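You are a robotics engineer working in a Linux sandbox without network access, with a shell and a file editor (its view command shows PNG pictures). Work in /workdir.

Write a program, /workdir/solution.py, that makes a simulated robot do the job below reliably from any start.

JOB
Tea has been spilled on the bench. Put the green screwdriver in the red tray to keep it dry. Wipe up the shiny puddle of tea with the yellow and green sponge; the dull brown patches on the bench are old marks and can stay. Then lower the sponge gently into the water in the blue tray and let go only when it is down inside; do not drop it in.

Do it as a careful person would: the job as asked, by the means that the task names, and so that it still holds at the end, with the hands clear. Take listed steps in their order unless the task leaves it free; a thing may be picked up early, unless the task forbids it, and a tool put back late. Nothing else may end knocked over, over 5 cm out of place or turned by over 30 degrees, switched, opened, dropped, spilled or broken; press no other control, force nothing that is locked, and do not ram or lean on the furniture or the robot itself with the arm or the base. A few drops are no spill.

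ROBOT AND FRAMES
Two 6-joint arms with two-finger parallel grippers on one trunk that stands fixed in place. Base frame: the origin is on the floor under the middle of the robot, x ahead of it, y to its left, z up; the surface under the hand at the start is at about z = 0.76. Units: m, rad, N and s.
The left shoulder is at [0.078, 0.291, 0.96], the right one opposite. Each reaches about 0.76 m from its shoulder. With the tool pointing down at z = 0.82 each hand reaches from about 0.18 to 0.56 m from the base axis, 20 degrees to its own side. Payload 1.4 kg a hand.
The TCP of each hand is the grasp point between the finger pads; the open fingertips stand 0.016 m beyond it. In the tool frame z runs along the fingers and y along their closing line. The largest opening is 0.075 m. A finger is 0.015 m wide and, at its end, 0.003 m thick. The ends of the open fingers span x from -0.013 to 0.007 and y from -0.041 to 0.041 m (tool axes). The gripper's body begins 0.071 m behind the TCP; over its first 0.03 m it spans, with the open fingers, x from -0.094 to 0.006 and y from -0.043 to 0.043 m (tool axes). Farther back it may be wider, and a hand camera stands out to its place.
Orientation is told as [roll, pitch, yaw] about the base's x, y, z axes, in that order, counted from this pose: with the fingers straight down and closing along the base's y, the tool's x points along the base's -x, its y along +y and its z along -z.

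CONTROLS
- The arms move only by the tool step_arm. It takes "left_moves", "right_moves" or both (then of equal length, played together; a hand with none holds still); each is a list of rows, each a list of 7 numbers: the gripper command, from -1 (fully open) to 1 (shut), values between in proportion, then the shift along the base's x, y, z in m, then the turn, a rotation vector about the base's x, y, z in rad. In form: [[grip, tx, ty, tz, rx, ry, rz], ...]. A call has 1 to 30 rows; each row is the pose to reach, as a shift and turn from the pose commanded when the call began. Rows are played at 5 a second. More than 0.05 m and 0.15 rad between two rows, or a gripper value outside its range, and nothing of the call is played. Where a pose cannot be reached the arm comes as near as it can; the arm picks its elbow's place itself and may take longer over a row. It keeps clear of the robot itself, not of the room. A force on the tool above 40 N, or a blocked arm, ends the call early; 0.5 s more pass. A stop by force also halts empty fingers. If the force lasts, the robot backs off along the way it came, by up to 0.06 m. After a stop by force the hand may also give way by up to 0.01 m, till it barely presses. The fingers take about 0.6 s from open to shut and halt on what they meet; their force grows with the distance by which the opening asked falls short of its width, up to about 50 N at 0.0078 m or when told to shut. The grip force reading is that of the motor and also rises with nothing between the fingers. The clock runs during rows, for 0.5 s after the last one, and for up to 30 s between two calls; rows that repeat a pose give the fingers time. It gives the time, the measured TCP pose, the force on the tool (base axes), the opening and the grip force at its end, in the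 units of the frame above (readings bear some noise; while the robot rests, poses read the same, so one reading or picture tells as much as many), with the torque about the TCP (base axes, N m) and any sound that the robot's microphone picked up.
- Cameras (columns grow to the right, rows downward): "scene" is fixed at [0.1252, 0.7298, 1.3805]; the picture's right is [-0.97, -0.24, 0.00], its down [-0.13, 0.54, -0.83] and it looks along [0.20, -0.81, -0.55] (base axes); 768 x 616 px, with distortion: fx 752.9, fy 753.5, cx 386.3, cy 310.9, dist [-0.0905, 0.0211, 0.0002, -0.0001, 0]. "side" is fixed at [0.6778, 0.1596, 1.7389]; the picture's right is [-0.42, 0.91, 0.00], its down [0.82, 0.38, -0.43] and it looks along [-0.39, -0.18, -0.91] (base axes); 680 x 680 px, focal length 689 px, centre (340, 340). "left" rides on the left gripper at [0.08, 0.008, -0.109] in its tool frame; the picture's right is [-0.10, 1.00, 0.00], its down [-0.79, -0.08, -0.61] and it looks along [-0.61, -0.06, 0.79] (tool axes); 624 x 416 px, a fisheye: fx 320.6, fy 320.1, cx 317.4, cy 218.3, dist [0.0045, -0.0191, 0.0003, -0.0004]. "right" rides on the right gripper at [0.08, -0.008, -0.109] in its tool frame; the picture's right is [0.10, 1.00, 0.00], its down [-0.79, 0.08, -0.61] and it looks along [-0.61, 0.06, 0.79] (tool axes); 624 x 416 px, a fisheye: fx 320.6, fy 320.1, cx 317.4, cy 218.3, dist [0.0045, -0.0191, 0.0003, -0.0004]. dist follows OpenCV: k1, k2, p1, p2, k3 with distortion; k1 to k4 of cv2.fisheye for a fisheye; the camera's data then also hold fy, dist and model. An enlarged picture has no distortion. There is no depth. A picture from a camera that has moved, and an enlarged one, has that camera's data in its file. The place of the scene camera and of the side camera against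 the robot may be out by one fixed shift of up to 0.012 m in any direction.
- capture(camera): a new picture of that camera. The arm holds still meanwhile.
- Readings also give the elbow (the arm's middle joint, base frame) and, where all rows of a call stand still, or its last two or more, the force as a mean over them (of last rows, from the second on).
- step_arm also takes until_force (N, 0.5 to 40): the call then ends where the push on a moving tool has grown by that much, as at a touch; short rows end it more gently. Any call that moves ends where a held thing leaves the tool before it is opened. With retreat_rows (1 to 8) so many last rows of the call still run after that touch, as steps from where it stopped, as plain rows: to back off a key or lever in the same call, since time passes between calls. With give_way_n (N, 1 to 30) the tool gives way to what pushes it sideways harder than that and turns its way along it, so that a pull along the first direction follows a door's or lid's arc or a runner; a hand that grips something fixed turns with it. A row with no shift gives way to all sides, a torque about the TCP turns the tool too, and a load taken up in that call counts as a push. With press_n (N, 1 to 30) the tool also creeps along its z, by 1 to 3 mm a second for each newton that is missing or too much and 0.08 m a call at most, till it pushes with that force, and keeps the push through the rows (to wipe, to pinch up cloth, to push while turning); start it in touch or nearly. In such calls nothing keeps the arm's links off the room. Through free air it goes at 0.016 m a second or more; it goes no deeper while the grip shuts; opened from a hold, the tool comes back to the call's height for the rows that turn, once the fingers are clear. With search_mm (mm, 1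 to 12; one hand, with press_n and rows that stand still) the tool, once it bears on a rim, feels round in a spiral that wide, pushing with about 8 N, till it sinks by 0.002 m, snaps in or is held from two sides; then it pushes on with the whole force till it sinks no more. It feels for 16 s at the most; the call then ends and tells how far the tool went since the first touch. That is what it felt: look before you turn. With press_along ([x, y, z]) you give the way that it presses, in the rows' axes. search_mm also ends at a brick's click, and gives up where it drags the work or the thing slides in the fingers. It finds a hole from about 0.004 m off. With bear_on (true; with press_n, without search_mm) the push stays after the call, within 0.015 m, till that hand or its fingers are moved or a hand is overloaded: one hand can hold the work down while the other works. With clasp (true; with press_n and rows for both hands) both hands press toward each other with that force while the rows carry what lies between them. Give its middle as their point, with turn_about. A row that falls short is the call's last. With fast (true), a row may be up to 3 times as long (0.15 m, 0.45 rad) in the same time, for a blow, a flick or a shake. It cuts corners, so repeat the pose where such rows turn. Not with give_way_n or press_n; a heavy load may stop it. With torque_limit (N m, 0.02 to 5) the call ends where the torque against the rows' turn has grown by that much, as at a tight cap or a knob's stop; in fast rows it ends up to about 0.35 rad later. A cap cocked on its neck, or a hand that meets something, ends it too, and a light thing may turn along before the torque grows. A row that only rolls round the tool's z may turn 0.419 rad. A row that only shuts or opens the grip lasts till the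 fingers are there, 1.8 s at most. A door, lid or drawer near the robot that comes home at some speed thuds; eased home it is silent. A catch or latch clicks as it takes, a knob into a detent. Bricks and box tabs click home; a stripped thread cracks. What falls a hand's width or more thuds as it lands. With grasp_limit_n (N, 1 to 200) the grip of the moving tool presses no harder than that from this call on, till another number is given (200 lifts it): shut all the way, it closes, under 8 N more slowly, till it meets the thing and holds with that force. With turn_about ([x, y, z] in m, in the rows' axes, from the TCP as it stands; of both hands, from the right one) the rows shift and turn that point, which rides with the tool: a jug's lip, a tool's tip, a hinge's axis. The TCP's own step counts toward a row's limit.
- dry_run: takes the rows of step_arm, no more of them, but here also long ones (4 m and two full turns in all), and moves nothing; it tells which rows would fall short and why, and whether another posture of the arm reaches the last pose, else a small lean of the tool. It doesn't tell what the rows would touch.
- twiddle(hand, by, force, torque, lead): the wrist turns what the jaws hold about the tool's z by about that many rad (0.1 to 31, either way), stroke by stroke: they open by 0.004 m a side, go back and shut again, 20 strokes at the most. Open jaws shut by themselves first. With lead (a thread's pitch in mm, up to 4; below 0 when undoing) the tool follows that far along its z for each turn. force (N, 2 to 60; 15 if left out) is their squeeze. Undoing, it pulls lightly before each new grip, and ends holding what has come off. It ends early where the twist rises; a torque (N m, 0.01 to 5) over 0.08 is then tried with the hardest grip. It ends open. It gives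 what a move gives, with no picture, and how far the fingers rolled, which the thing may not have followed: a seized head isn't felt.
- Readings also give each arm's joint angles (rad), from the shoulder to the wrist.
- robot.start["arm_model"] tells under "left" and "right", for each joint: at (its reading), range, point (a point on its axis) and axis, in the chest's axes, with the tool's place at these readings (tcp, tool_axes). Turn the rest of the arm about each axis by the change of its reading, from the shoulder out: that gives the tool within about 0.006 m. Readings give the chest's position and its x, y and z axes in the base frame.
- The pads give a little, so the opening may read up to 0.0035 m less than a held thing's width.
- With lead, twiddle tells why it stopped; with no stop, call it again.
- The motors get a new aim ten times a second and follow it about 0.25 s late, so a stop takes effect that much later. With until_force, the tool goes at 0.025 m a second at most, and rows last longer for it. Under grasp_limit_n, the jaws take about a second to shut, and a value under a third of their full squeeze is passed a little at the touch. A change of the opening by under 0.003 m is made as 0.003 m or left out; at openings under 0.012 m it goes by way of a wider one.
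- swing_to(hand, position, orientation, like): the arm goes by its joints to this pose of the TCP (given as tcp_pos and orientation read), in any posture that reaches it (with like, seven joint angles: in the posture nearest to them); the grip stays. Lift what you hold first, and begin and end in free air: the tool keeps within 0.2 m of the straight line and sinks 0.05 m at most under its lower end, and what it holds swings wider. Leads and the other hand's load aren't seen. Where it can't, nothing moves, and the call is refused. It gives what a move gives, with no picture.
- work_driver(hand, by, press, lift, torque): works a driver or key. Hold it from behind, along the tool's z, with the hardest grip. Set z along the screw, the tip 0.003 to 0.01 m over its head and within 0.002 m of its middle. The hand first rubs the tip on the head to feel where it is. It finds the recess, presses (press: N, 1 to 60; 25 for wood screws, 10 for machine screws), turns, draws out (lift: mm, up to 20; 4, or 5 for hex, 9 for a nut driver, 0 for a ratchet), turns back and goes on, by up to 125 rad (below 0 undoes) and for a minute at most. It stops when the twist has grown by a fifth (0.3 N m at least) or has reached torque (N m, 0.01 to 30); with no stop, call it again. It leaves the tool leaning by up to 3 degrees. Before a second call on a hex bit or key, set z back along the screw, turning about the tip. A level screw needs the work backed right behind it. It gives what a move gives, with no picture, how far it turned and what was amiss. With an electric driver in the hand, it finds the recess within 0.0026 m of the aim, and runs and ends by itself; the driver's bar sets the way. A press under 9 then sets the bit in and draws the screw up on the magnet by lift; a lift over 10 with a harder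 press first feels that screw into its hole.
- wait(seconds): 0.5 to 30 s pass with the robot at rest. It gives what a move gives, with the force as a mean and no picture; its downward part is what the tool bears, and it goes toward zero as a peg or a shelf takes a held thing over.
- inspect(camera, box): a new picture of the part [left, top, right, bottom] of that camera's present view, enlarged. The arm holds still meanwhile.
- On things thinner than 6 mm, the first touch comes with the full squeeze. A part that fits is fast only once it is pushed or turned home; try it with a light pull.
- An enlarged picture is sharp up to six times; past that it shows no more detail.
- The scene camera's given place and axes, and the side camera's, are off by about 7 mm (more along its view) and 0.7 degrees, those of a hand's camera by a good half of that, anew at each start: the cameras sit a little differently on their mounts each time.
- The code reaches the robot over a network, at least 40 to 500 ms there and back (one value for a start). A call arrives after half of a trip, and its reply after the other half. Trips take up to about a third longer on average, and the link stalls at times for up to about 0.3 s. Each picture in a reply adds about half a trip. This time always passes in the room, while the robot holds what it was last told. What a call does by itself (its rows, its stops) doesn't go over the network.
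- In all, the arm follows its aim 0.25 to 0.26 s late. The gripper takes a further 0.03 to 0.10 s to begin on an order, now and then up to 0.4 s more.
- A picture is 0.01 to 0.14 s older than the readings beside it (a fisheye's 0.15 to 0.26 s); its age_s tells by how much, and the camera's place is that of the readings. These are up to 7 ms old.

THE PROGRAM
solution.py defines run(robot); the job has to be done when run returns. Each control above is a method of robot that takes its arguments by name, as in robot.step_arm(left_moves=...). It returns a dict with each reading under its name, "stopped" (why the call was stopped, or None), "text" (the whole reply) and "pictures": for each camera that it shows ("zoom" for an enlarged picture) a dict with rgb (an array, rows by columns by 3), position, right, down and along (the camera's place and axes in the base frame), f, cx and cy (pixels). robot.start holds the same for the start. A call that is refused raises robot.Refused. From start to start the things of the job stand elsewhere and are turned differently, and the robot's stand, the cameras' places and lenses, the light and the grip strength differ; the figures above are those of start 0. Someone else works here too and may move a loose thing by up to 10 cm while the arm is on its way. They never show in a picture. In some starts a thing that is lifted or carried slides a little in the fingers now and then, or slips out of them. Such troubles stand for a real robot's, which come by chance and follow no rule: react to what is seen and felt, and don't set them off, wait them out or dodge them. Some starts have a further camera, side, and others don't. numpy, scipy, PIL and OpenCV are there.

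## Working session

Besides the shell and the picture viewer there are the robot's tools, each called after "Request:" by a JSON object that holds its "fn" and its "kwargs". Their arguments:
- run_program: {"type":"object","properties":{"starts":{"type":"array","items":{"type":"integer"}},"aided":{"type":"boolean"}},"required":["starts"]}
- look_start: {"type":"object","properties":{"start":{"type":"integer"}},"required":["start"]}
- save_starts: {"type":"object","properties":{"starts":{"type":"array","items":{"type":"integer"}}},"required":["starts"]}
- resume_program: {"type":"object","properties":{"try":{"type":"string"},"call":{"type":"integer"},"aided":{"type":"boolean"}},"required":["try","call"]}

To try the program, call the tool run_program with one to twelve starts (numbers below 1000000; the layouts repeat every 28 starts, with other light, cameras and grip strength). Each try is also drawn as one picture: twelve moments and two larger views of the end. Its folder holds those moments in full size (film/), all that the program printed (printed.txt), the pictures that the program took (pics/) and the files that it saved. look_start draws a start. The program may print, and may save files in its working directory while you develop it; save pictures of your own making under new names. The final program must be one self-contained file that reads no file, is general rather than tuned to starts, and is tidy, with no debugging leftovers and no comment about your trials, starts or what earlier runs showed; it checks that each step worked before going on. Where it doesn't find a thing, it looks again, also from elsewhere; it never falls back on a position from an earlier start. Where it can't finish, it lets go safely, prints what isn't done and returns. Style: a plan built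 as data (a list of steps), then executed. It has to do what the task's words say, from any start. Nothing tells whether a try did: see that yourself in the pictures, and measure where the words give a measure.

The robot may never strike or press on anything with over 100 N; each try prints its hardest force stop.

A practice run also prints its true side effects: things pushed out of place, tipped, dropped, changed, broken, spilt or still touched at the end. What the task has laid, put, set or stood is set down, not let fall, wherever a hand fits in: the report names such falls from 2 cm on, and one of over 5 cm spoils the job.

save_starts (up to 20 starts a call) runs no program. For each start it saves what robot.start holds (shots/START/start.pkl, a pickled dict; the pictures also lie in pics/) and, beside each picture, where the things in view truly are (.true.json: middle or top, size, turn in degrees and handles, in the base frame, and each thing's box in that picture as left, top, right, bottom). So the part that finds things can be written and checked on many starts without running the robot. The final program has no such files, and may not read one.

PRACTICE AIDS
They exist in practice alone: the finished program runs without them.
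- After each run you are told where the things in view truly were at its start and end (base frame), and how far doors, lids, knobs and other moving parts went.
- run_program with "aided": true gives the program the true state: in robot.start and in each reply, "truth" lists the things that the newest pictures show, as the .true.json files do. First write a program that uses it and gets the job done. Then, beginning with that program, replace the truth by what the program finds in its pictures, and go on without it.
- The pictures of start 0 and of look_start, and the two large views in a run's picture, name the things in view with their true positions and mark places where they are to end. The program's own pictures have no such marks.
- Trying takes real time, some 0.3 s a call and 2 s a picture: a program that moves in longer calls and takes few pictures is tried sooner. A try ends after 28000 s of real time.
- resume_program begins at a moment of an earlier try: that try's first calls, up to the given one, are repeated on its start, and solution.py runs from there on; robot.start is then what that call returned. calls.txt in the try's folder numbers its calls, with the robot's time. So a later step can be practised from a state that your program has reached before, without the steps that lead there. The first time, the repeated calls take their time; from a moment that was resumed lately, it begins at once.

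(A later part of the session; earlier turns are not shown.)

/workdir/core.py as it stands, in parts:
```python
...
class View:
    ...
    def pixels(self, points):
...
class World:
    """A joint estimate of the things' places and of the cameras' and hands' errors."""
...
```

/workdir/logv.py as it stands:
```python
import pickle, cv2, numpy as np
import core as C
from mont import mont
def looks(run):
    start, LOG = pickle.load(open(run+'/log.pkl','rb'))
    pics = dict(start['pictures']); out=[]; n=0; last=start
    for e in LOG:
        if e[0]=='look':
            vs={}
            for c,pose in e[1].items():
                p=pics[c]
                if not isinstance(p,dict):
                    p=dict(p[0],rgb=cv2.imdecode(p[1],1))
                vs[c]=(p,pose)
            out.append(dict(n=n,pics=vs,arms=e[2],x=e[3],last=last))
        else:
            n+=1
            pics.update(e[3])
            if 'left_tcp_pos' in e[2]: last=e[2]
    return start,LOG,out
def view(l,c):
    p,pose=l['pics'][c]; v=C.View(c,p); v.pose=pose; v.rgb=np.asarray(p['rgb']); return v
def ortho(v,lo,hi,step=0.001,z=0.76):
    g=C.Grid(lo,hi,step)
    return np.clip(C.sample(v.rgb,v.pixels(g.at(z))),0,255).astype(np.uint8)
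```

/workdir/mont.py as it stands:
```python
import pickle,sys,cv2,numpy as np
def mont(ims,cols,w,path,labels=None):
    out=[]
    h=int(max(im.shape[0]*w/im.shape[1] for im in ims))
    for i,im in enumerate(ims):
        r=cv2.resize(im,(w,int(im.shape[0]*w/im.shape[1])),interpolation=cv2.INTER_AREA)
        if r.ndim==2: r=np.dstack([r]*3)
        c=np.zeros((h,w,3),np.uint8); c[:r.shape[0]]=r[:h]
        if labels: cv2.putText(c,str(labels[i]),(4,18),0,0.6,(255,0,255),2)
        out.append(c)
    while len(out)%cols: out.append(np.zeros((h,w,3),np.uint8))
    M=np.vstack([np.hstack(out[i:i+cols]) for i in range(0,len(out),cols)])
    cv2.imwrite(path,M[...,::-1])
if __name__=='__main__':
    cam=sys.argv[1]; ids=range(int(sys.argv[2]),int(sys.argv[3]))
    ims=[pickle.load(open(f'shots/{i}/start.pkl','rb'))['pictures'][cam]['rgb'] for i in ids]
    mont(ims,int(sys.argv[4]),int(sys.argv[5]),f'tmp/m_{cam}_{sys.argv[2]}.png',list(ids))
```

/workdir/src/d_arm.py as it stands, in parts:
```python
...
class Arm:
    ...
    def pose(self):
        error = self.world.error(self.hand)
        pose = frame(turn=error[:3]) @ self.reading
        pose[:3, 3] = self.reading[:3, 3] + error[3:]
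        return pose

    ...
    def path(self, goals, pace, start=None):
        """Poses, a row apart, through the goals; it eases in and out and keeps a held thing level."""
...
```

View /workdir/tmp/m1.png

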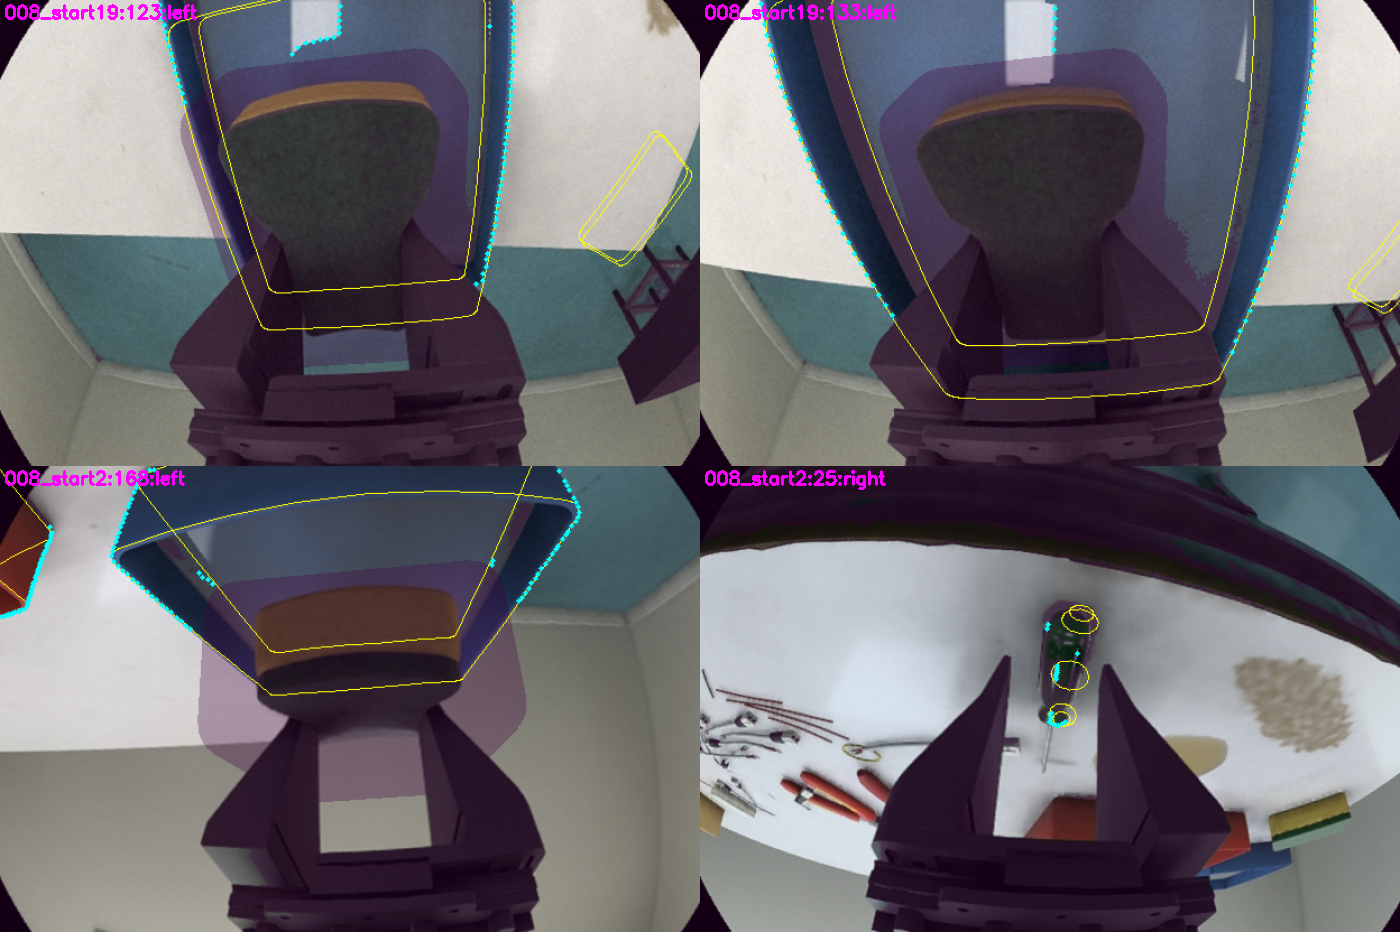

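```bash
cd /workdir && cat > tmp/t7.py <<'EOF'
import sys; sys.path.insert(0,'/workdir')
from logv import *
ims=[];lab=[]
for run,ns in (('008_start2',(12,20,25,65,70)),('008_start23',(12,20,29)),('008_start19',(16,29))):
    s,L,ls=looks('runs/'+run)
    for l in ls:
        if l['n'] in ns:
            w=C.World(); w.x=l['x'].copy(); w.known=set(C.SIZE)
            c=[k for k in l['pics'] if k in C.HANDS][0]; v=view(l,c)
            u,vv=v.pixels(w.pose('screwdriver')[:3,3]).astype(int); R=75
            sl=np.s_[max(vv-R,0):max(vv-R,0)+2*R,u-R:u+R]
            a=(np.clip(v.image[sl],0,1)**0.5*255).astype(np.uint8)
            b=np.dstack([v.hidden[sl]*120,v.mask['screwdriver'][sl]*255,(v.val[sl]<0.4)*160]).astype(np.uint8)
            ims.append(np.hstack([a,b])); lab.append(f"{run[4:]} {l['n']}")
            if (run,l['n'])==('008_start2',25):
                print(v.rgb[vv-20,u-30:u+20:2].tolist()); print(v.val[vv-20,u-30:u+20:2].round(2))
mont(ims,3,520,'tmp/m1.png',lab)
EOF
python3 tmp/t7.py
```

```text
[[101, 105, 109], [99, 102, 107], [87, 92, 94], [59, 65, 63], [49, 57, 52], [29, 42, 34], [26, 41, 31], [26, 43, 32], [20, 39, 27], [11, 29, 17], [19, 38, 25], [11, 34, 18], [15, 38, 22], [17, 38, 23], [8, 31, 15], [7, 32, 15], [7, 31, 14], [7, 30, 16], [56, 72, 67], [25, 42, 34], [6, 27, 12], [18, 33, 22], [56, 63, 59], [71, 74, 73], [74, 74, 76]]
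[0.53 0.52 0.45 0.34 0.29 0.21 0.2  0.21 0.19 0.16 0.18 0.17 0.19 0.19
 0.16 0.16 0.15 0.17 0.34 0.22 0.14 0.17 0.31 0.36 0.37]
```

View /workdir/tmp/m1.png

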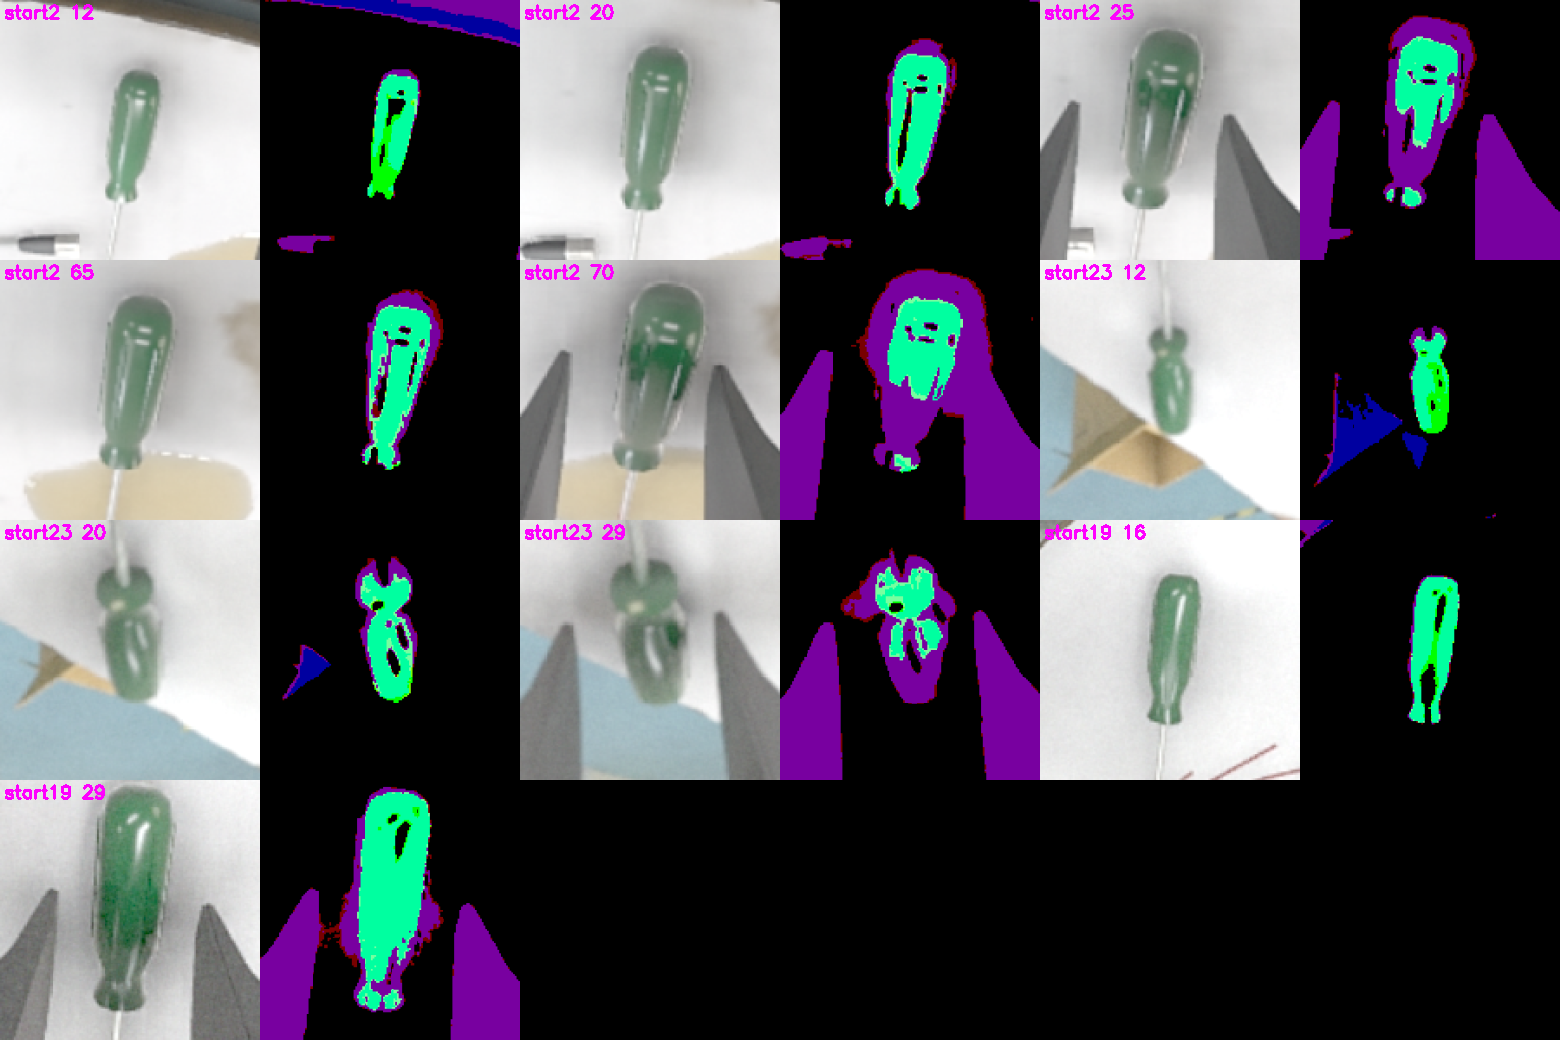

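```bash
cd /workdir && ls && cat build.sh && wc -l src/* && cat src/a_geometry.py src/b_view.py
```

```text
__pycache__
build.sh
core.py
edges.py
lib.py
logv.py
mont.py
moved.py
pics
runs
shots
solution.py
src
start0
summ.py
tmp
#!/bin/bash
cd /workdir
cat src/[a-y]_*.py > core.py
if [ "$1" = final ]; then cp core.py solution.py; else cat core.py src/z_dev.py > solution.py; fi
python3 -m py_compile solution.py && wc -l solution.py
   96 src/a_geometry.py
  215 src/b_view.py
  221 src/c_world.py
  159 src/d_arm.py
  122 src/e_plan.py
   83 src/f_tea.py
  383 src/g_job.py
   53 src/z_dev.py
 1332 total
"""Put the screwdriver in the red tray, wipe up the tea, lay the sponge in the blue tray.

The trays, the sponge and the screwdriver are found by colour and fitted by their
outlines.  The same fit estimates how far each camera and hand is from its reading,
so moves are planned in true coordinates.  PLAN, at the end, lists the steps.
"""
import cv2
import numpy as np
from scipy.spatial.transform import Rotation

BENCH = 0.76
TRAY = np.array([0.200, 0.150, 0.040])
TRAY_WALL = 0.006
TRAY_FLOOR = 0.003
SPONGE = np.array([0.095, 0.065, 0.032])
HANDLE = np.array([0.063, 0.016, 0.016])
SHAFT = 0.063
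FULL_OPENING = 0.075
FINGER_REACH = 0.016
FINGER_TIPS = np.array([[0.0047, -0.0397, 0.016], [0.0047, 0.0397, 0.016]])
HANDS = ("left", "right")
TRAYS = ("red tray", "blue tray")
HOME = {"screwdriver": "red tray", "sponge": "blue tray"}
DOWN = np.diag([-1.0, 1.0, -1.0, 1.0])


class Setback(Exception):
    """A step did not work out; the plan may try it again."""


# ------------------------------------------------------------------ geometry

def wrap(angle, period=2 * np.pi):
    return (angle + period / 2) % period - period / 2


def frame(shift=(0, 0, 0), turn=(0, 0, 0)):
    """Homogeneous poses from shifts and rotation vectors; both may be batches."""
    shift, turn = np.broadcast_arrays(np.array(shift, float), np.array(turn, float))
    pose = np.zeros(shift.shape[:-1] + (4, 4))
    matrices = Rotation.from_rotvec(turn.reshape(-1, 3).copy()).as_matrix()
    pose[..., :3, :3] = matrices.reshape(shift.shape[:-1] + (3, 3))
    pose[..., :3, 3] = shift
    pose[..., 3, 3] = 1
    return pose


def carry(pose, points):
    return points @ np.swapaxes(pose[..., :3, :3], -1, -2) + pose[..., None, :3, 3]


def turn_of(pose):
    return Rotation.from_matrix(pose[..., :3, :3]).as_rotvec()


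def heading(pose):
    return np.arctan2(pose[..., 1, 0], pose[..., 0, 0])


def raised(pose, by):
    return frame((0, 0, by)) @ pose


def backed(pose, by):
    return pose @ frame((0, 0, -by))


def rounded_rectangle(size, radius, z):
    arc = np.linspace(0, np.pi / 2, 5)
    corner = size[:2] / 2 - radius + radius * np.c_[np.cos(arc), np.sin(arc)]
    ring = np.vstack([corner, corner[::-1] * [-1, 1], -corner, corner[::-1] * [1, -1]])
    return np.c_[ring, np.full(len(ring), z)]


def box_distance(points, size):
    """Level distance from a centred rectangle, negative inside it."""
    d = np.abs(points[..., :2]) - size[:2] / 2
    return np.linalg.norm(np.maximum(d, 0), axis=-1) + np.minimum(d.max(-1), 0)


def handle_outline():
    around = np.linspace(0, 2 * np.pi, 12, endpoint=False)
    sections = ((-0.0315, 0.004), (-0.028, 0.0062), (0.0, 0.0075), (0.028, 0.0062), (0.0315, 0.004))
    return np.vstack([np.c_[np.full(12, x), r * np.cos(around), r * np.sin(around)] for x, r in sections])


# Each thing's frame lies at its middle (the screwdriver's at its handle's), x along its length.
# OUTLINE holds the coloured part that is fitted: of the sponge, its green pad.
SIZE = {"red tray": TRAY, "blue tray": TRAY, "sponge": SPONGE, "screwdriver": HANDLE}
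TRAY_OUTLINE = np.vstack([rounded_rectangle(TRAY, 0.007, z) for z in (-0.017, 0.020)])
OUTLINE = {
    "red tray": TRAY_OUTLINE,
    "blue tray": TRAY_OUTLINE,
    "sponge": np.vstack([rounded_rectangle(SPONGE, 0.008, z) for z in (0.0105, 0.016)]),
    "screwdriver": handle_outline(),
}


# ------------------------------------------------------------------ pictures

def sample(image, uv):
    uv = np.asarray(uv, np.float32)
    return cv2.remap(image.astype(np.float32), uv[..., 0], uv[..., 1], cv2.INTER_LINEAR)


def disc(radius):
    side = 2 * max(int(round(radius)), 1) + 1
    return cv2.getStructuringElement(cv2.MORPH_ELLIPSE, (side, side))


def grown(mask, radius):
    return cv2.dilate(mask.astype(np.uint8), disc(radius)) > 0


def opened(mask, radius):
    return cv2.morphologyEx(mask.astype(np.uint8), cv2.MORPH_OPEN, disc(radius)) > 0


def outlines(mask, least_area):
    found, _ = cv2.findContours(mask.astype(np.uint8), cv2.RETR_EXTERNAL, cv2.CHAIN_APPROX_NONE)
    return [c for c in found if cv2.contourArea(c) >= least_area]


def filled(mask, convex=False):
    out = np.zeros(mask.shape, np.uint8)
    for contour in outlines(mask, 4):
        cv2.fillPoly(out, [cv2.convexHull(contour) if convex else contour], 1)
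    return out > 0


def outside_by(rays, points):
    """Angle by which each ray passes outside the convex outline of the points."""
    middle = points.mean(0) / np.linalg.norm(points.mean(0))
    across = np.cross(middle, [0.01, 1.0, 0.01])
    flat = points @ np.c_[across, np.cross(middle, across)] / np.maximum(points @ middle, 1e-3)[:, None]
    hull = points[cv2.convexHull(flat.astype(np.float32), returnPoints=False)[:, 0]]
    normals = np.cross(hull, np.roll(hull, -1, 0))
    normals /= np.maximum(np.linalg.norm(normals, axis=1), 1e-12)[:, None]
    return (rays @ (normals * -np.sign(normals @ middle)[:, None]).T).max(1)


class Grid:
    """A level raster over the bench: rows run along x, columns along y."""

    def __init__(self, low, high, step):
        self.low, self.step = np.array(low, float), step
        self.xy = np.stack(np.meshgrid(np.arange(low[0], high[0], step),
                                       np.arange(low[1], high[1], step), indexing="ij"), -1)
        self.shape = self.xy.shape[:2]

    def at(self, z):
        return np.dstack([self.xy, np.full(self.shape, z)])

    def cell(self, xy):
        index = np.round((np.asarray(xy)[..., :2] - self.low) / self.step).astype(int)
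        return tuple(np.moveaxis(np.clip(index, 0, np.array(self.shape) - 1), -1, 0))


class View:
    """One picture with its lens, its camera's pose and its colour classes."""

    def __init__(self, name, picture):
        self.name = name
        self.model = picture.get("model")
        self.dist = np.array(picture.get("dist", np.zeros(5)), float)
        self.focal = np.array([picture["f"], picture.get("fy", picture["f"])], float)
        self.centre = np.array([picture["cx"], picture["cy"]], float)
        axes = np.array([picture["right"], picture["down"], picture["along"]], float).T
        self.given = frame(picture["position"], Rotation.from_matrix(axes).as_rotvec())
        self.pivot = self.given[:3, 3].copy()
        self.pose = self.given
        self._classify(np.asarray(picture["rgb"]))

    def _classify(self, rgb):
        pixels = rgb[::3, ::3].reshape(-1, 3).astype(float)
        top = pixels.max(1)
        pale = pixels[(top - pixels.min(1) < 0.2 * top) & (top > 110)]
        white = np.full(3, 220.0)
        if len(pale) > 50:
            white = np.median(pale[pale.mean(1) >= np.percentile(pale.mean(1), 40)], 0)
        self.burnt = (pale.min(1) >= 252).mean() if len(pale) else 0.0
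        self.image = (rgb / white).astype(np.float32)
        smooth = cv2.GaussianBlur(self.image, (0, 0), 0.7)
        self.hue, self.sat, self.val = cv2.split(cv2.cvtColor(smooth, cv2.COLOR_RGB2HSV))
        self.dark = ((self.val < 0.36) & (self.sat < 0.25)) | (self.val < 0.12)
        self.hidden = ((self.val < 0.42) & (self.sat < 0.25)) | (self.val < 0.1)
        self.green = self.coloured(95, 155, 0.22)
        self.mask = {"red tray": self.coloured(-12, 12, 0.33), "blue tray": self.coloured(204, 235, 0.23),
                     "sponge": self.green, "screwdriver": self._handles()}
        self.solid = {thing: filled(mask, thing == "blue tray") for thing, mask in self.mask.items()}
        self.ground = ((self.val > 0.45) & (self.sat < 0.35)) | self.coloured(175, 200, 0.2)

    def _handles(self):
        """The green patches too slim to be the sponge, with the olive rims that reflections give them."""
        count, labels, stats, middles = cv2.connectedComponentsWithStats(self.green.astype(np.uint8))
        depth = cv2.distanceTransform(self.green.astype(np.uint8), cv2.DIST_L2, 3)
        slim = np.zeros(count, bool)
        for i in np.flatnonzero(stats[1:, cv2.CC_STAT_AREA] > 12) + 1:
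            fall = -(self.given[:3, :3] @ self.rays(middles[i])[0])[2]
            distance = (self.given[2, 3] - BENCH) / max(fall, 0.1)
            slim[i] = depth[labels == i].max() * distance / self.focal[0] < 0.014
        mask, olive = slim[labels], self.coloured(40, 96, 0.2) & (self.val < 0.45)
        for _ in range(12):
            mask |= olive & grown(mask, 1)
        return mask

    def coloured(self, first_hue, last_hue, least_sat):
        in_band = (self.hue - first_hue) % 360 < last_hue - first_hue
        return in_band & (self.sat > least_sat) & (self.val > 0.1)

    def corrected(self, error):
        """The camera's pose, given its error as a turn about the pivot and a shift."""
        pose = frame(turn=error[:3])
        pose[:3, 3] = self.pivot + error[3:] - pose[:3, :3] @ self.pivot
        return pose @ self.given

    def rays(self, uv):
        """Unit rays, in the camera's axes, through these pixels."""
        q = (np.asarray(uv, float).reshape(-1, 2) - self.centre) / self.focal
        k = self.dist
        if self.model == "fisheye":
            radius = np.maximum(np.hypot(*q.T), 1e-9)
            angle = radius
            for _ in range(8):
                angle = radius / np.polyval([k[3], k[2], k[1], k[0], 1], angle ** 2)
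            return np.c_[q * (np.sin(angle) / radius)[:, None], np.cos(angle)]
        if self.model:
            q = cv2.undistortPoints(q[:, None], np.eye(3), k)[:, 0]
        rays = np.c_[q, np.ones(len(q))]
        return rays / np.linalg.norm(rays, axis=1)[:, None]

    def pixels(self, points):
        x, y, z = np.moveaxis((points - self.pose[:3, 3]) @ self.pose[:3, :3], -1, 0)
        k = self.dist
        if self.model == "fisheye":
            radius = np.maximum(np.hypot(x, y), 1e-9)
            angle = np.arctan2(radius, z)
            gain = angle * np.polyval([k[3], k[2], k[1], k[0], 1], np.minimum(angle, 1.5) ** 2) / radius
            u, v = x * gain, y * gain
        else:
            x, y = x / np.maximum(z, 1e-3), y / np.maximum(z, 1e-3)
            r2 = np.minimum(x * x + y * y, 1.0)
            gain = np.polyval([k[4], k[1], k[0], 1], r2)
            u = x * gain + 2 * k[2] * x * y + k[3] * (r2 + 2 * x * x)
            v = y * gain + 2 * k[3] * x * y + k[2] * (r2 + 2 * y * y)
        return np.stack([u, v], -1) * self.focal + self.centre

    def scale(self, points):
        """Pixels to the metre at these points."""
        return self.focal[0] / np.linalg.norm(points - self.pose[:3, 3], axis=-1)

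    def trust(self, points):
        """1 where the camera looks steeply enough, and from near enough, to place things."""
        offset = self.pose[:3, 3] - points
        distance = np.linalg.norm(offset, axis=-1)
        steep = np.clip((offset[..., 2] / distance - 0.25) / 0.15, 0, 1)
        return steep * np.clip((0.75 - distance) / 0.2, 0, 1) if self.name in HANDS else steep

    def hide(self, balls):
        """Marks the parts of the picture behind these balls (x, y, z, radius) as unseen."""
        cover = np.zeros(self.hidden.shape, np.uint8)
        ahead = (balls[:, :3] - self.pose[:3, 3]) @ self.pose[:3, 2] > 0.1
        for ball in balls[ahead]:
            u, v = np.clip(self.pixels(ball[:3]), -5000, 5000)
            cv2.circle(cover, (int(u), int(v)), int(ball[3] * self.scale(ball[:3])), 1, -1)
        self.hidden |= (cover > 0) & (self.sat < 0.2)
        self.ground &= ~self.hidden

    def blank(self, points):
        """Marks whatever lies at or behind a thing with these corners as unseen."""
        if ((points - self.pose[:3, 3]) @ self.pose[:3, 2]).min() > 0.01:
            cover = self.silhouette(points, 0.012)
            self.hidden |= cover
            for mask in (self.ground, *self.mask.values(), *self.solid.values()):
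                mask &= ~cover

    def silhouette(self, points, grow=0.0):
        hull = cv2.convexHull(np.clip(self.pixels(points), -2000, 2000).astype(np.int32))
        mask = np.zeros(self.hidden.shape, np.uint8)
        cv2.fillConvexPoly(mask, hull, 1)
        if grow:
            cv2.polylines(mask, [hull], True, 1, int(np.clip(2 * grow * self.scale(points.mean(0)), 1, 120)))
        return mask > 0

    def edge_rays(self, thing, points):
        """Rays along the unhidden outline of the thing expected at these points."""
        mask = self.mask[thing]
        near = self.silhouette(points, 0.025)
        if thing in TRAYS:
            mask = mask & grown(opened(self.solid[thing], min(0.009 * self.scale(points.mean(0)), 9)), 2)
        beyond = self.ground if thing in TRAYS else ~self.hidden & ~self.green & ~mask
        middle = self.pixels(points.mean(0))
        steps = np.arange(-3, 4.1, 0.5)
        found = []
        for contour in outlines(mask, 25):
            contour = contour[:, 0]
            if near[contour[:, 1], contour[:, 0]].mean() < 0.6:
                continue
            along = np.roll(contour, -3, 0) - np.roll(contour, 3, 0)
            out = np.c_[-along[:, 1], along[:, 0]] / np.maximum(np.hypot(*along.T), 1e-6)[:, None]
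            uv = contour[:, None] + out[:, None] * steps[:, None]
            profile = sample(self.image, uv)
            slope = np.linalg.norm(profile[:, 2:] - profile[:, :-2], axis=2)
            slope = np.maximum(slope - 0.5 * slope.max(1, keepdims=True), 1e-9)
            edge = contour + out * (slope @ steps[1:-1] / slope.sum(1))[:, None]
            outward = ((contour - middle) * out).sum(1) > 0 if thing in TRAYS else True
            found.append(edge[outward & (sample(beyond, uv[:, -2:]).min(1) > 0.5)])
        found = np.vstack(found) if found else np.zeros((0, 2))
        if len(found) < 15:
            return None
        return self.rays(found[np.linspace(0, len(found) - 1, min(len(found) // 2, 70)).astype(int)])
```

```bash
cd /workdir && cat src/c_world.py src/d_arm.py
```

```text
# ------------------------------------------------------------------ estimating the scene

class Mount:
    """Where a hand's camera truly sits on its gripper, told by the open fingertips."""

    def __init__(self):
        self.shift = np.zeros(3)
        self.always_dark = None

    def learn(self, view, tool):
        self.always_dark = view.dark if self.always_dark is None else self.always_dark & view.dark
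        tips = []
        for u, v in view.pixels(carry(tool, FINGER_TIPS)).astype(int):
            window = self.always_dark[v - 35:v + 50, u - 40:u + 40]
            _, labels = cv2.connectedComponents(opened(window, 1).astype(np.uint8))
            if not labels[-1].any():
                return
            rows, columns = np.nonzero(labels == np.bincount(labels[-1][labels[-1] > 0]).argmax())
            end = columns[rows <= rows.min() + 3]
            if rows.min() == 0 or np.ptp(end) > 12:
                return
            tips.append([end.mean() + u - 40, rows.min() + v - 35])
        camera = np.linalg.inv(tool) @ view.given
        across = [np.eye(3) - np.outer(ray, ray) for ray in view.rays(tips) @ camera[:3, :3].T]
        place = np.linalg.solve(sum(across), sum(a @ tip for a, tip in zip(across, FINGER_TIPS)))
        miss = np.linalg.norm(across[0] @ (place - FINGER_TIPS[0]))
        if miss < 0.0015 and np.linalg.norm(place - camera[:3, 3]) < 0.02:
            self.shift = place - camera[:3, 3]


def edge_misfit(view, camera, rays, points):
    """How far edge rays miss the outline of the points, in standard deviations."""
    local = (points - camera[:3, 3]) @ camera[:3, :3]
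    spread = np.hypot(1.2 / view.focal[0], 0.0012 / np.linalg.norm(local.mean(0)))
    return outside_by(rays, local) / spread


def robust_fit(start, mean, covariance, terms, scales):
    """Gauss-Newton fit of a Gaussian prior and (indices, misfit function) terms."""
    x, prior = start.copy(), np.linalg.inv(covariance)
    information = prior
    for scale in scales:
        information, gradient = prior.copy(), prior @ (x - mean)
        for index, misfit in terms:
            r = misfit(x[index])
            jacobian = np.array([misfit(x[index] + 1e-4 * e) - r for e in np.eye(len(index))]) / 1e-4
            weighted = jacobian / (1 + (r / scale) ** 2)
            information[np.ix_(index, index)] += weighted @ jacobian.T
            gradient[index] += weighted @ r
        x -= np.linalg.solve(information, gradient)
    return x, np.linalg.inv(information)


class World:
    """A joint estimate of the things' places and of the cameras' and hands' errors."""

    AREA = Grid((0.10, -0.60), (0.95, 0.56), 0.004)
    FIXED_ERROR = np.array([0.007] * 3 + [0.007] * 3)
    HAND_ERROR = np.array([0.035] * 3 + [0.005] * 3)
    THING_DRIFT = np.array([0.002, 0.002, 0.02])
    THING_UNKNOWN = np.array([0.04, 0.04, 0.5])

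    def __init__(self):
        cameras = ("scene", "side") + HANDS
        self.slot = {name: np.arange(6) + 6 * i for i, name in enumerate(cameras)}
        self.slot.update({name: np.arange(3) + 24 + 3 * i for i, name in enumerate(SIZE)})
        self.x = np.zeros(36)
        self.cov = np.diag(np.r_[np.tile(self.FIXED_ERROR, 2), np.tile(self.HAND_ERROR, 2),
                                 np.tile(self.THING_UNKNOWN, 4)] ** 2)
        self.known = set()
        self.seen_by = {name: [] for name in SIZE}

    def error(self, camera):
        return self.x[self.slot[camera]]

    def pose(self, thing, place=None):
        x, y, yaw = self.x[self.slot[thing]] if place is None else place
        floor = TRAY_FLOOR if thing not in TRAYS and self.tray_at(self.x[self.slot[thing]]) else 0.0
        return frame((x, y, BENCH + floor + SIZE[thing][2] / 2), (0, 0, yaw))

    def tray_at(self, point):
        for tray in self.known.intersection(TRAYS):
            local = carry(np.linalg.inv(self.pose(tray)), np.array([[point[0], point[1], BENCH]]))
            if box_distance(local, TRAY)[0] < -TRAY_WALL:
                return tray
        return None

    def forget(self, thing):
        index = self.slot[thing]
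        self.cov[index, :] = self.cov[:, index] = 0
        self.cov[index, index] = self.THING_UNKNOWN ** 2
        self.known.discard(thing)

    def hand_moved(self, hand, travel):
        """A hand's error changes with its posture; travel is the joints' change in rad."""
        change = np.repeat([0.004, 0.001], 3) + np.repeat([0.013, 0.0025], 3) * min(travel, 1.5)
        keep = np.ones(len(self.x))
        keep[self.slot[hand]] = np.sqrt(1 - np.minimum(change / self.HAND_ERROR, 0.5) ** 2)
        self.x *= keep
        self.cov *= np.outer(keep, keep)
        self.cov[self.slot[hand], self.slot[hand]] += change ** 2

    def update(self, views, things):
        """Takes in new pictures; a thing that is no longer where it was is found anew."""
        self._aim(views, self.x)
        present = [thing for thing in things if thing != "screwdriver" and self._search(thing, views)]
        for thing in present:
            if thing not in self.known:
                self._settle_turn(thing, views, present)
        if "screwdriver" in things:
            self._aim(views, self._fit(views, present, self.x)[0])
            present += ["screwdriver"] * self._search("screwdriver", views)
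        for thing in present:
            self.cov[self.slot[thing], self.slot[thing]] += self.THING_DRIFT ** 2
        x, cov, support = self._fit(views, present, self.x)
        surprise = np.abs(x - self.x) / np.sqrt(np.diag(self.cov))
        moved = [thing for thing in present if surprise[self.slot[thing]].max() > 3]
        for thing in moved:
            self.forget(thing)
        if moved:
            x, cov, support = self._fit(views, present, x)
        self.x, self.cov = x, cov
        self.seen_by = {thing: [name for name, seen in support if seen == thing] for thing in SIZE}
        self.known.update(thing for thing in present if self.seen_by[thing])
        self._aim(views, self.x)

    def _aim(self, views, x):
        for view in views:
            view.pose = view.corrected(x[self.slot[view.name]])

    def _settle_turn(self, thing, views, present):
        """Keeps whichever of a rectangle's two quarter turns more of its edges agree with."""
        yaw = self.slot[thing][2]
        counts = []
        for _ in range(2):
            support = self._fit(views, present, self.x)[2]
            counts.append(sum(count for (_, seen), count in support.items() if seen == thing))
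            self.x[yaw] += np.pi / 2
        self.x[yaw] += np.pi / 2 * np.argmax(counts) - np.pi

    def _fit(self, views, things, x):
        """The fitted state, its covariance and the edge points that agree, by camera and thing."""
        terms = {}
        for view in views:
            for thing in things:
                points = carry(self.pose(thing), OUTLINE[thing])
                rays = view.edge_rays(thing, points) if view.trust(points.mean(0)) > 0.3 else None
                if rays is not None:
                    terms[view.name, thing] = self._term(view, thing, rays)
        for scales in ((12, 12, 6, 6, 3, 2, 1, 1), (1, 0.6, 0.6, 0.6)):
            x, cov = robust_fit(x, self.x, self.cov, terms.values(), scales)
            agree = {key: np.abs(misfit(x[index])) < 1.2 for key, (index, misfit) in terms.items()}
            terms = {key: term for key, term in terms.items() if agree[key].mean() > 0.4}
        return x, cov, {key: agree[key].sum() for key in terms}

    def find_shaft(self, view):
        """Turns the screwdriver's frame toward the shaft: the handle has its neck at that end."""
        strip = Grid((-0.09, -0.012), (0.0903, 0.0123), 0.0005)
        uv = view.pixels(carry(self.pose("screwdriver"), strip.at(0.0)))
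        along, across = strip.xy[:, 0, 0], np.abs(strip.xy[0, :, 1])
        width = sample(view.solid["screwdriver"], uv).sum(1) * strip.step
        shade = cv2.blur(sample(view.val, uv), (1, 15))
        ridge = np.abs(shade - cv2.medianBlur(np.clip(shade * 200, 0, 255).astype(np.uint8), 15) / 200)
        evidence = 0.0
        for end in (1, -1):
            neck, belly, beyond = ((end * along > a) & (end * along < b)
                                   for a, b in ((0.019, 0.026), (0.003, 0.010), (0.036, 0.08)))
            line = np.median(ridge[beyond][:, across < 0.005].max(1))
            evidence += end * ((width[belly].mean() - width[neck].mean()) / 0.003 + min(line / 0.08, 1.5))
        if evidence < 0:
            self.x[self.slot["screwdriver"][2]] += np.pi
        return abs(evidence)

    def _term(self, view, thing, rays):
        height = self.pose(thing)[2, 3]

        def misfit(p):
            points = carry(frame((p[6], p[7], height), (0, 0, p[8])), OUTLINE[thing])
            return edge_misfit(view, view.corrected(p[:6]), rays, points)
        return np.r_[self.slot[view.name], self.slot[thing]], misfit

    def _search(self, thing, views):
        """Slides the thing's footprint over the bench to see whether it has gone elsewhere."""
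        grid, size = self.AREA, SIZE[thing]
        heights = np.unique(OUTLINE[thing][:, 2]) if thing != "screwdriver" else [0.0]
        levels = [grid.at(BENCH + size[2] / 2 + z) for z in heights]
        layers = []
        for view in views:
            own = view.solid[thing]
            other = (view.ground if thing in TRAYS else ~view.hidden) & ~own
            maps = np.array([sample(np.dstack([own, other]), view.pixels(level)) for level in levels])
            own, other = maps[..., 0].min(0), maps[..., 1].max(0)
            trust = view.trust(levels[0]).astype(np.float32)
            layers.append(np.dstack([own - other, other - own]) * trust[..., None])
        total = sum(layers)
        reach = int(np.hypot(*size[:2]) / 2 / grid.step) + 5
        offsets = np.moveaxis(np.mgrid[-reach:reach + 1, -reach:reach + 1], 0, -1) * grid.step
        yaws = np.arange(0, np.pi, np.pi / 18)
        kernels, scores = [], []
        for yaw in yaws:
            d = box_distance(offsets @ frame(turn=(0, 0, yaw))[:2, :2], size)
            inner, outer = d < -0.002, (d > 0.004) & (d < 0.014)
            kernels.append(np.dstack([0.65 * inner / inner.sum(), 0.35 * outer / outer.sum()]))
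            scores.append(sum(cv2.filter2D(total[..., i], -1, kernels[-1][..., i]) for i in (0, 1)))
        scores = np.array(scores)
        turn, row, column = np.unravel_index(scores.argmax(), scores.shape)
        patches = [np.pad(layer, ((reach, reach), (reach, reach), (0, 0)))
                   [row:row + 2 * reach + 1, column:column + 2 * reach + 1] for layer in layers]
        found = bool(max((patch * kernels[turn]).sum() for patch in patches) > 0.4)
        if thing in self.known:
            x, y, yaw = self.x[self.slot[thing]]
            close = np.linalg.norm(grid.xy - [x, y], axis=-1) < 0.015
            still = scores[np.abs(wrap(yaws - yaw, np.pi)) < 0.2][:, close].max(initial=-1)
            if still > 0.75 * scores.max() or (not found and still > -0.2):
                return True
        self.forget(thing)
        if found:
            self.x[self.slot[thing]] = *grid.xy[row, column], yaws[turn]
        return found


# ------------------------------------------------------------------ arms

class Chain:
    """One arm's kinematics, for judging many poses at once."""

    def __init__(self, model, chest):
        limits = np.array(model["range"], float)
        self.used = np.flatnonzero(limits[:, 1] > limits[:, 0])
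        self.limits = limits[self.used]
        self.rest = np.array(model["at"], float)[self.used]
        self.points = carry(chest, np.array(model["point"], float)[self.used])
        self.axes = np.array(model["axis"], float)[self.used] @ chest[:3, :3].T
        self.tool = chest @ frame(model["tcp"], Rotation.from_matrix(np.transpose(model["tool_axes"])).as_rotvec())

    def forward(self, joints):
        """The tool's poses, and each joint's axis and place, for rows of joint angles."""
        pose = np.tile(np.eye(4), (len(joints), 1, 1))
        axes, places = [], []
        for axis, point, angle in zip(self.axes, self.points, (joints - self.rest).T):
            axes.append(pose[:, :3, :3] @ axis)
            places.append(pose[:, :3, :3] @ point + pose[:, :3, 3])
            turn = frame(turn=angle[:, None] * axis)
            turn[:, :3, 3] = point - turn[:, :3, :3] @ point
            pose = pose @ turn
        return pose @ self.tool, np.stack(axes, 1), np.stack(places, 1)

    def solve(self, poses):
        """Joint angles for the poses, and their room to the nearest limit (negative: out of reach)."""
        joints = np.tile(self.rest, (len(poses), 1))
        for _ in range(18):
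            now, axes, places = self.forward(joints)
            miss = np.c_[poses[:, :3, 3] - now[:, :3, 3], 0.2 * turn_of(poses @ np.linalg.inv(now))]
            slope = np.concatenate([np.cross(axes, now[:, None, :3, 3] - places), 0.2 * axes], 2)
            step = np.linalg.solve(slope @ np.swapaxes(slope, 1, 2) + 1e-4 * np.eye(6), slope @ miss[..., None])[..., 0]
            step /= np.maximum(np.abs(step).max(1, keepdims=True) / 0.5, 1)
            joints = np.clip(joints + step, *self.limits.T)
        room = np.minimum(joints - self.limits[:, 0], self.limits[:, 1] - joints).min(1)
        miss = np.linalg.norm(miss, axis=1)
        return joints, np.where(miss < 0.001, room, -miss)


def hand_points(opening):
    """Points on the fingers, the gripper's body and its camera, in the tool frame."""
    points = []
    for z in np.r_[0.016, np.arange(0.005, -0.076, -0.01)]:
        back = np.interp(-z, [-0.016, 0, 0.02, 0.04, 0.06], [-0.008, -0.018, -0.03, -0.05, -0.094])
        outer = opening / 2 + np.interp(-z, [-0.016, 0, 0.02, 0.058], [0.003, 0.005, 0.009, 0.022])
        points += [(x, y, z) for x in np.linspace(back, 0.008, 2 + int(-back / 0.025)) for y in (-outer, outer)]
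    points += [(x, y, z) for x in np.linspace(-0.094, 0.006, 5) for y in (-0.045, 0, 0.045) for z in (-0.065, -0.1)]
    points += [(x, y, z) for x in (-0.085, 0.0) for y in (-0.04, 0.04) for z in (-0.16, -0.22)]
    points += [(x, y, -0.113) for x in np.linspace(0.015, 0.075, 4) for y in (-0.014, 0.014)]
    points += [(x, y, z) for x, z in ((0.076, -0.125), (0.093, -0.107), (0.11, -0.125)) for y in (-0.02, 0.02)]
    return np.array(points)


class Arm:
    """Moves one hand.  Poses given to it are true poses; it allows for the hand's error."""

    def __init__(self, robot, hand, world):
        self.robot, self.hand, self.world = robot, hand, world
        chest = frame(robot.start["chest position"],
                      Rotation.from_matrix(np.transpose(robot.start["chest axes"])).as_rotvec())
        self.chain = Chain(robot.start["arm_model"][hand], chest)
        self.mount = Mount()
        self.grip = -1.0
        self.load = None
        self.hold = self.taken_from = None
        self.note(robot.start)
        self.joints_at_look = self.joints

    def note(self, reply):
        turn = Rotation.from_euler("xyz", reply[self.hand + "_orientation"]).as_rotvec()
        self.reading = frame(reply[self.hand + "_tcp_pos"], turn) @ DOWN
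        self.joints = np.array(reply[self.hand + "_joint angles"], float)[self.chain.used]
        self.width = reply[self.hand + "_width"]
        self.squeeze = reply[self.hand + "_grasp_force"]

    @property
    def pose(self):
        error = self.world.error(self.hand)
        pose = frame(turn=error[:3]) @ self.reading
        pose[:3, 3] = self.reading[:3, 3] + error[3:]
        return pose

    def as_read(self, poses):
        error = self.world.error(self.hand)
        read = frame(turn=-error[:3]) @ poses
        read[..., :3, 3] = poses[..., :3, 3] - error[3:]
        return read

    def room(self, poses):
        return self.chain.solve(self.as_read(np.asarray(poses)))[1]

    def balls(self):
        """Balls (x, y, z, radius) that cover the arm's links."""
        places = self.chain.forward(self.joints[None])[2][0]
        corners = np.vstack([places[0] - [0, 0, 0.06], places[1:], carry(self.reading, np.array([[-0.044, 0, -0.1]]))])
        centres = np.vstack([np.linspace(a, b, 8) for a, b in zip(corners, corners[1:])])
        return np.c_[centres, np.full(len(centres), 0.06)]

    def _swing(self, pose):
        """Splits an orientation into a yaw, counted on from the arm's own direction, and a tilt."""
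        x, y, z, w = Rotation.from_matrix((pose @ DOWN)[:3, :3]).as_quat()
        bearing = np.arctan2(*(pose[:3, 3] - self.chain.points[0])[1::-1])
        yaw = bearing + wrap(2 * np.arctan2(z, w) - bearing)
        return np.r_[pose[:3, 3], yaw, turn_of(frame(turn=(0, 0, -yaw)) @ pose @ DOWN)]

    def path(self, goals, pace, start=None):
        """Poses, a row apart, through the goals; it eases in and out and keeps a held thing level."""
        stations = [self._swing(pose) for pose in [self.pose if start is None else start, *goals]]
        legs = np.diff(stations, axis=0)
        lengths = np.maximum(np.linalg.norm(legs[:, :3], axis=1) / pace, np.linalg.norm(legs[:, 3:], axis=1) / 0.125)
        marks = np.r_[0, np.cumsum(lengths + 1e-6)]
        count = int(np.ceil(marks[-1])) + 1
        speeds = np.minimum(np.minimum(np.arange(1, count + 1), np.arange(count, 0, -1)) / 2, 1)
        at = np.cumsum(speeds) / speeds.sum() * marks[-1]
        states = np.array([np.interp(at, marks, column) for column in np.transpose(stations)]).T
        return frame(states[:, :3], states[:, 3:4] * [0, 0, 1]) @ frame(turn=states[:, 4:]) @ DOWN

    def _rows(self, poses, origin):
        shifts, turns = poses[:, :3, 3] - origin[:3, 3], turn_of(poses @ np.linalg.inv(origin))
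        return {self.hand + "_moves": np.c_[np.full(len(poses), self.grip), shifts, turns].tolist()}

    def can_follow(self, goals):
        """Whether the robot itself expects to get through these poses."""
        poses = self.as_read(self.path(goals, 0.05))
        poses = poses[np.unique(np.linspace(0, len(poses) - 1, 30).astype(int))]
        try:
            reply = self.robot.dry_run(**self._rows(poses, self.reading))
        except self.robot.Refused:
            return False
        return not any("fall short" in key and value for key, value in reply.items())

    def play(self, poses, **options):
        """Plays the poses as rows and tells why they ended early, if they did."""
        poses, origin = self.as_read(np.asarray(poses)), self.reading
        count = int(np.ceil(len(poses) / 22))
        for part in np.array_split(poses, count):
            reply = self.robot.step_arm(**self._rows(part, origin), **options)
            self.note(reply)
            origin = part[-1]
            if reply["stopped"]:
                return reply["stopped"]
        return None

    def move(self, *goals, pace=0.04, **options):
        poses = self.path(goals, pace)
        return self.play(np.concatenate([poses, poses[-1:]]), **options)

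    def open_to(self, width):
        self.grip = float(np.clip(1 - 2 * width / FULL_OPENING, -1, 1))

    def work_fingers(self, rows=3, **options):
        return self.play([self.pose] * rows, **options)

    def miss(self, goal):
        return np.linalg.norm(self.pose[:3, 3] - goal[:3, 3])
```

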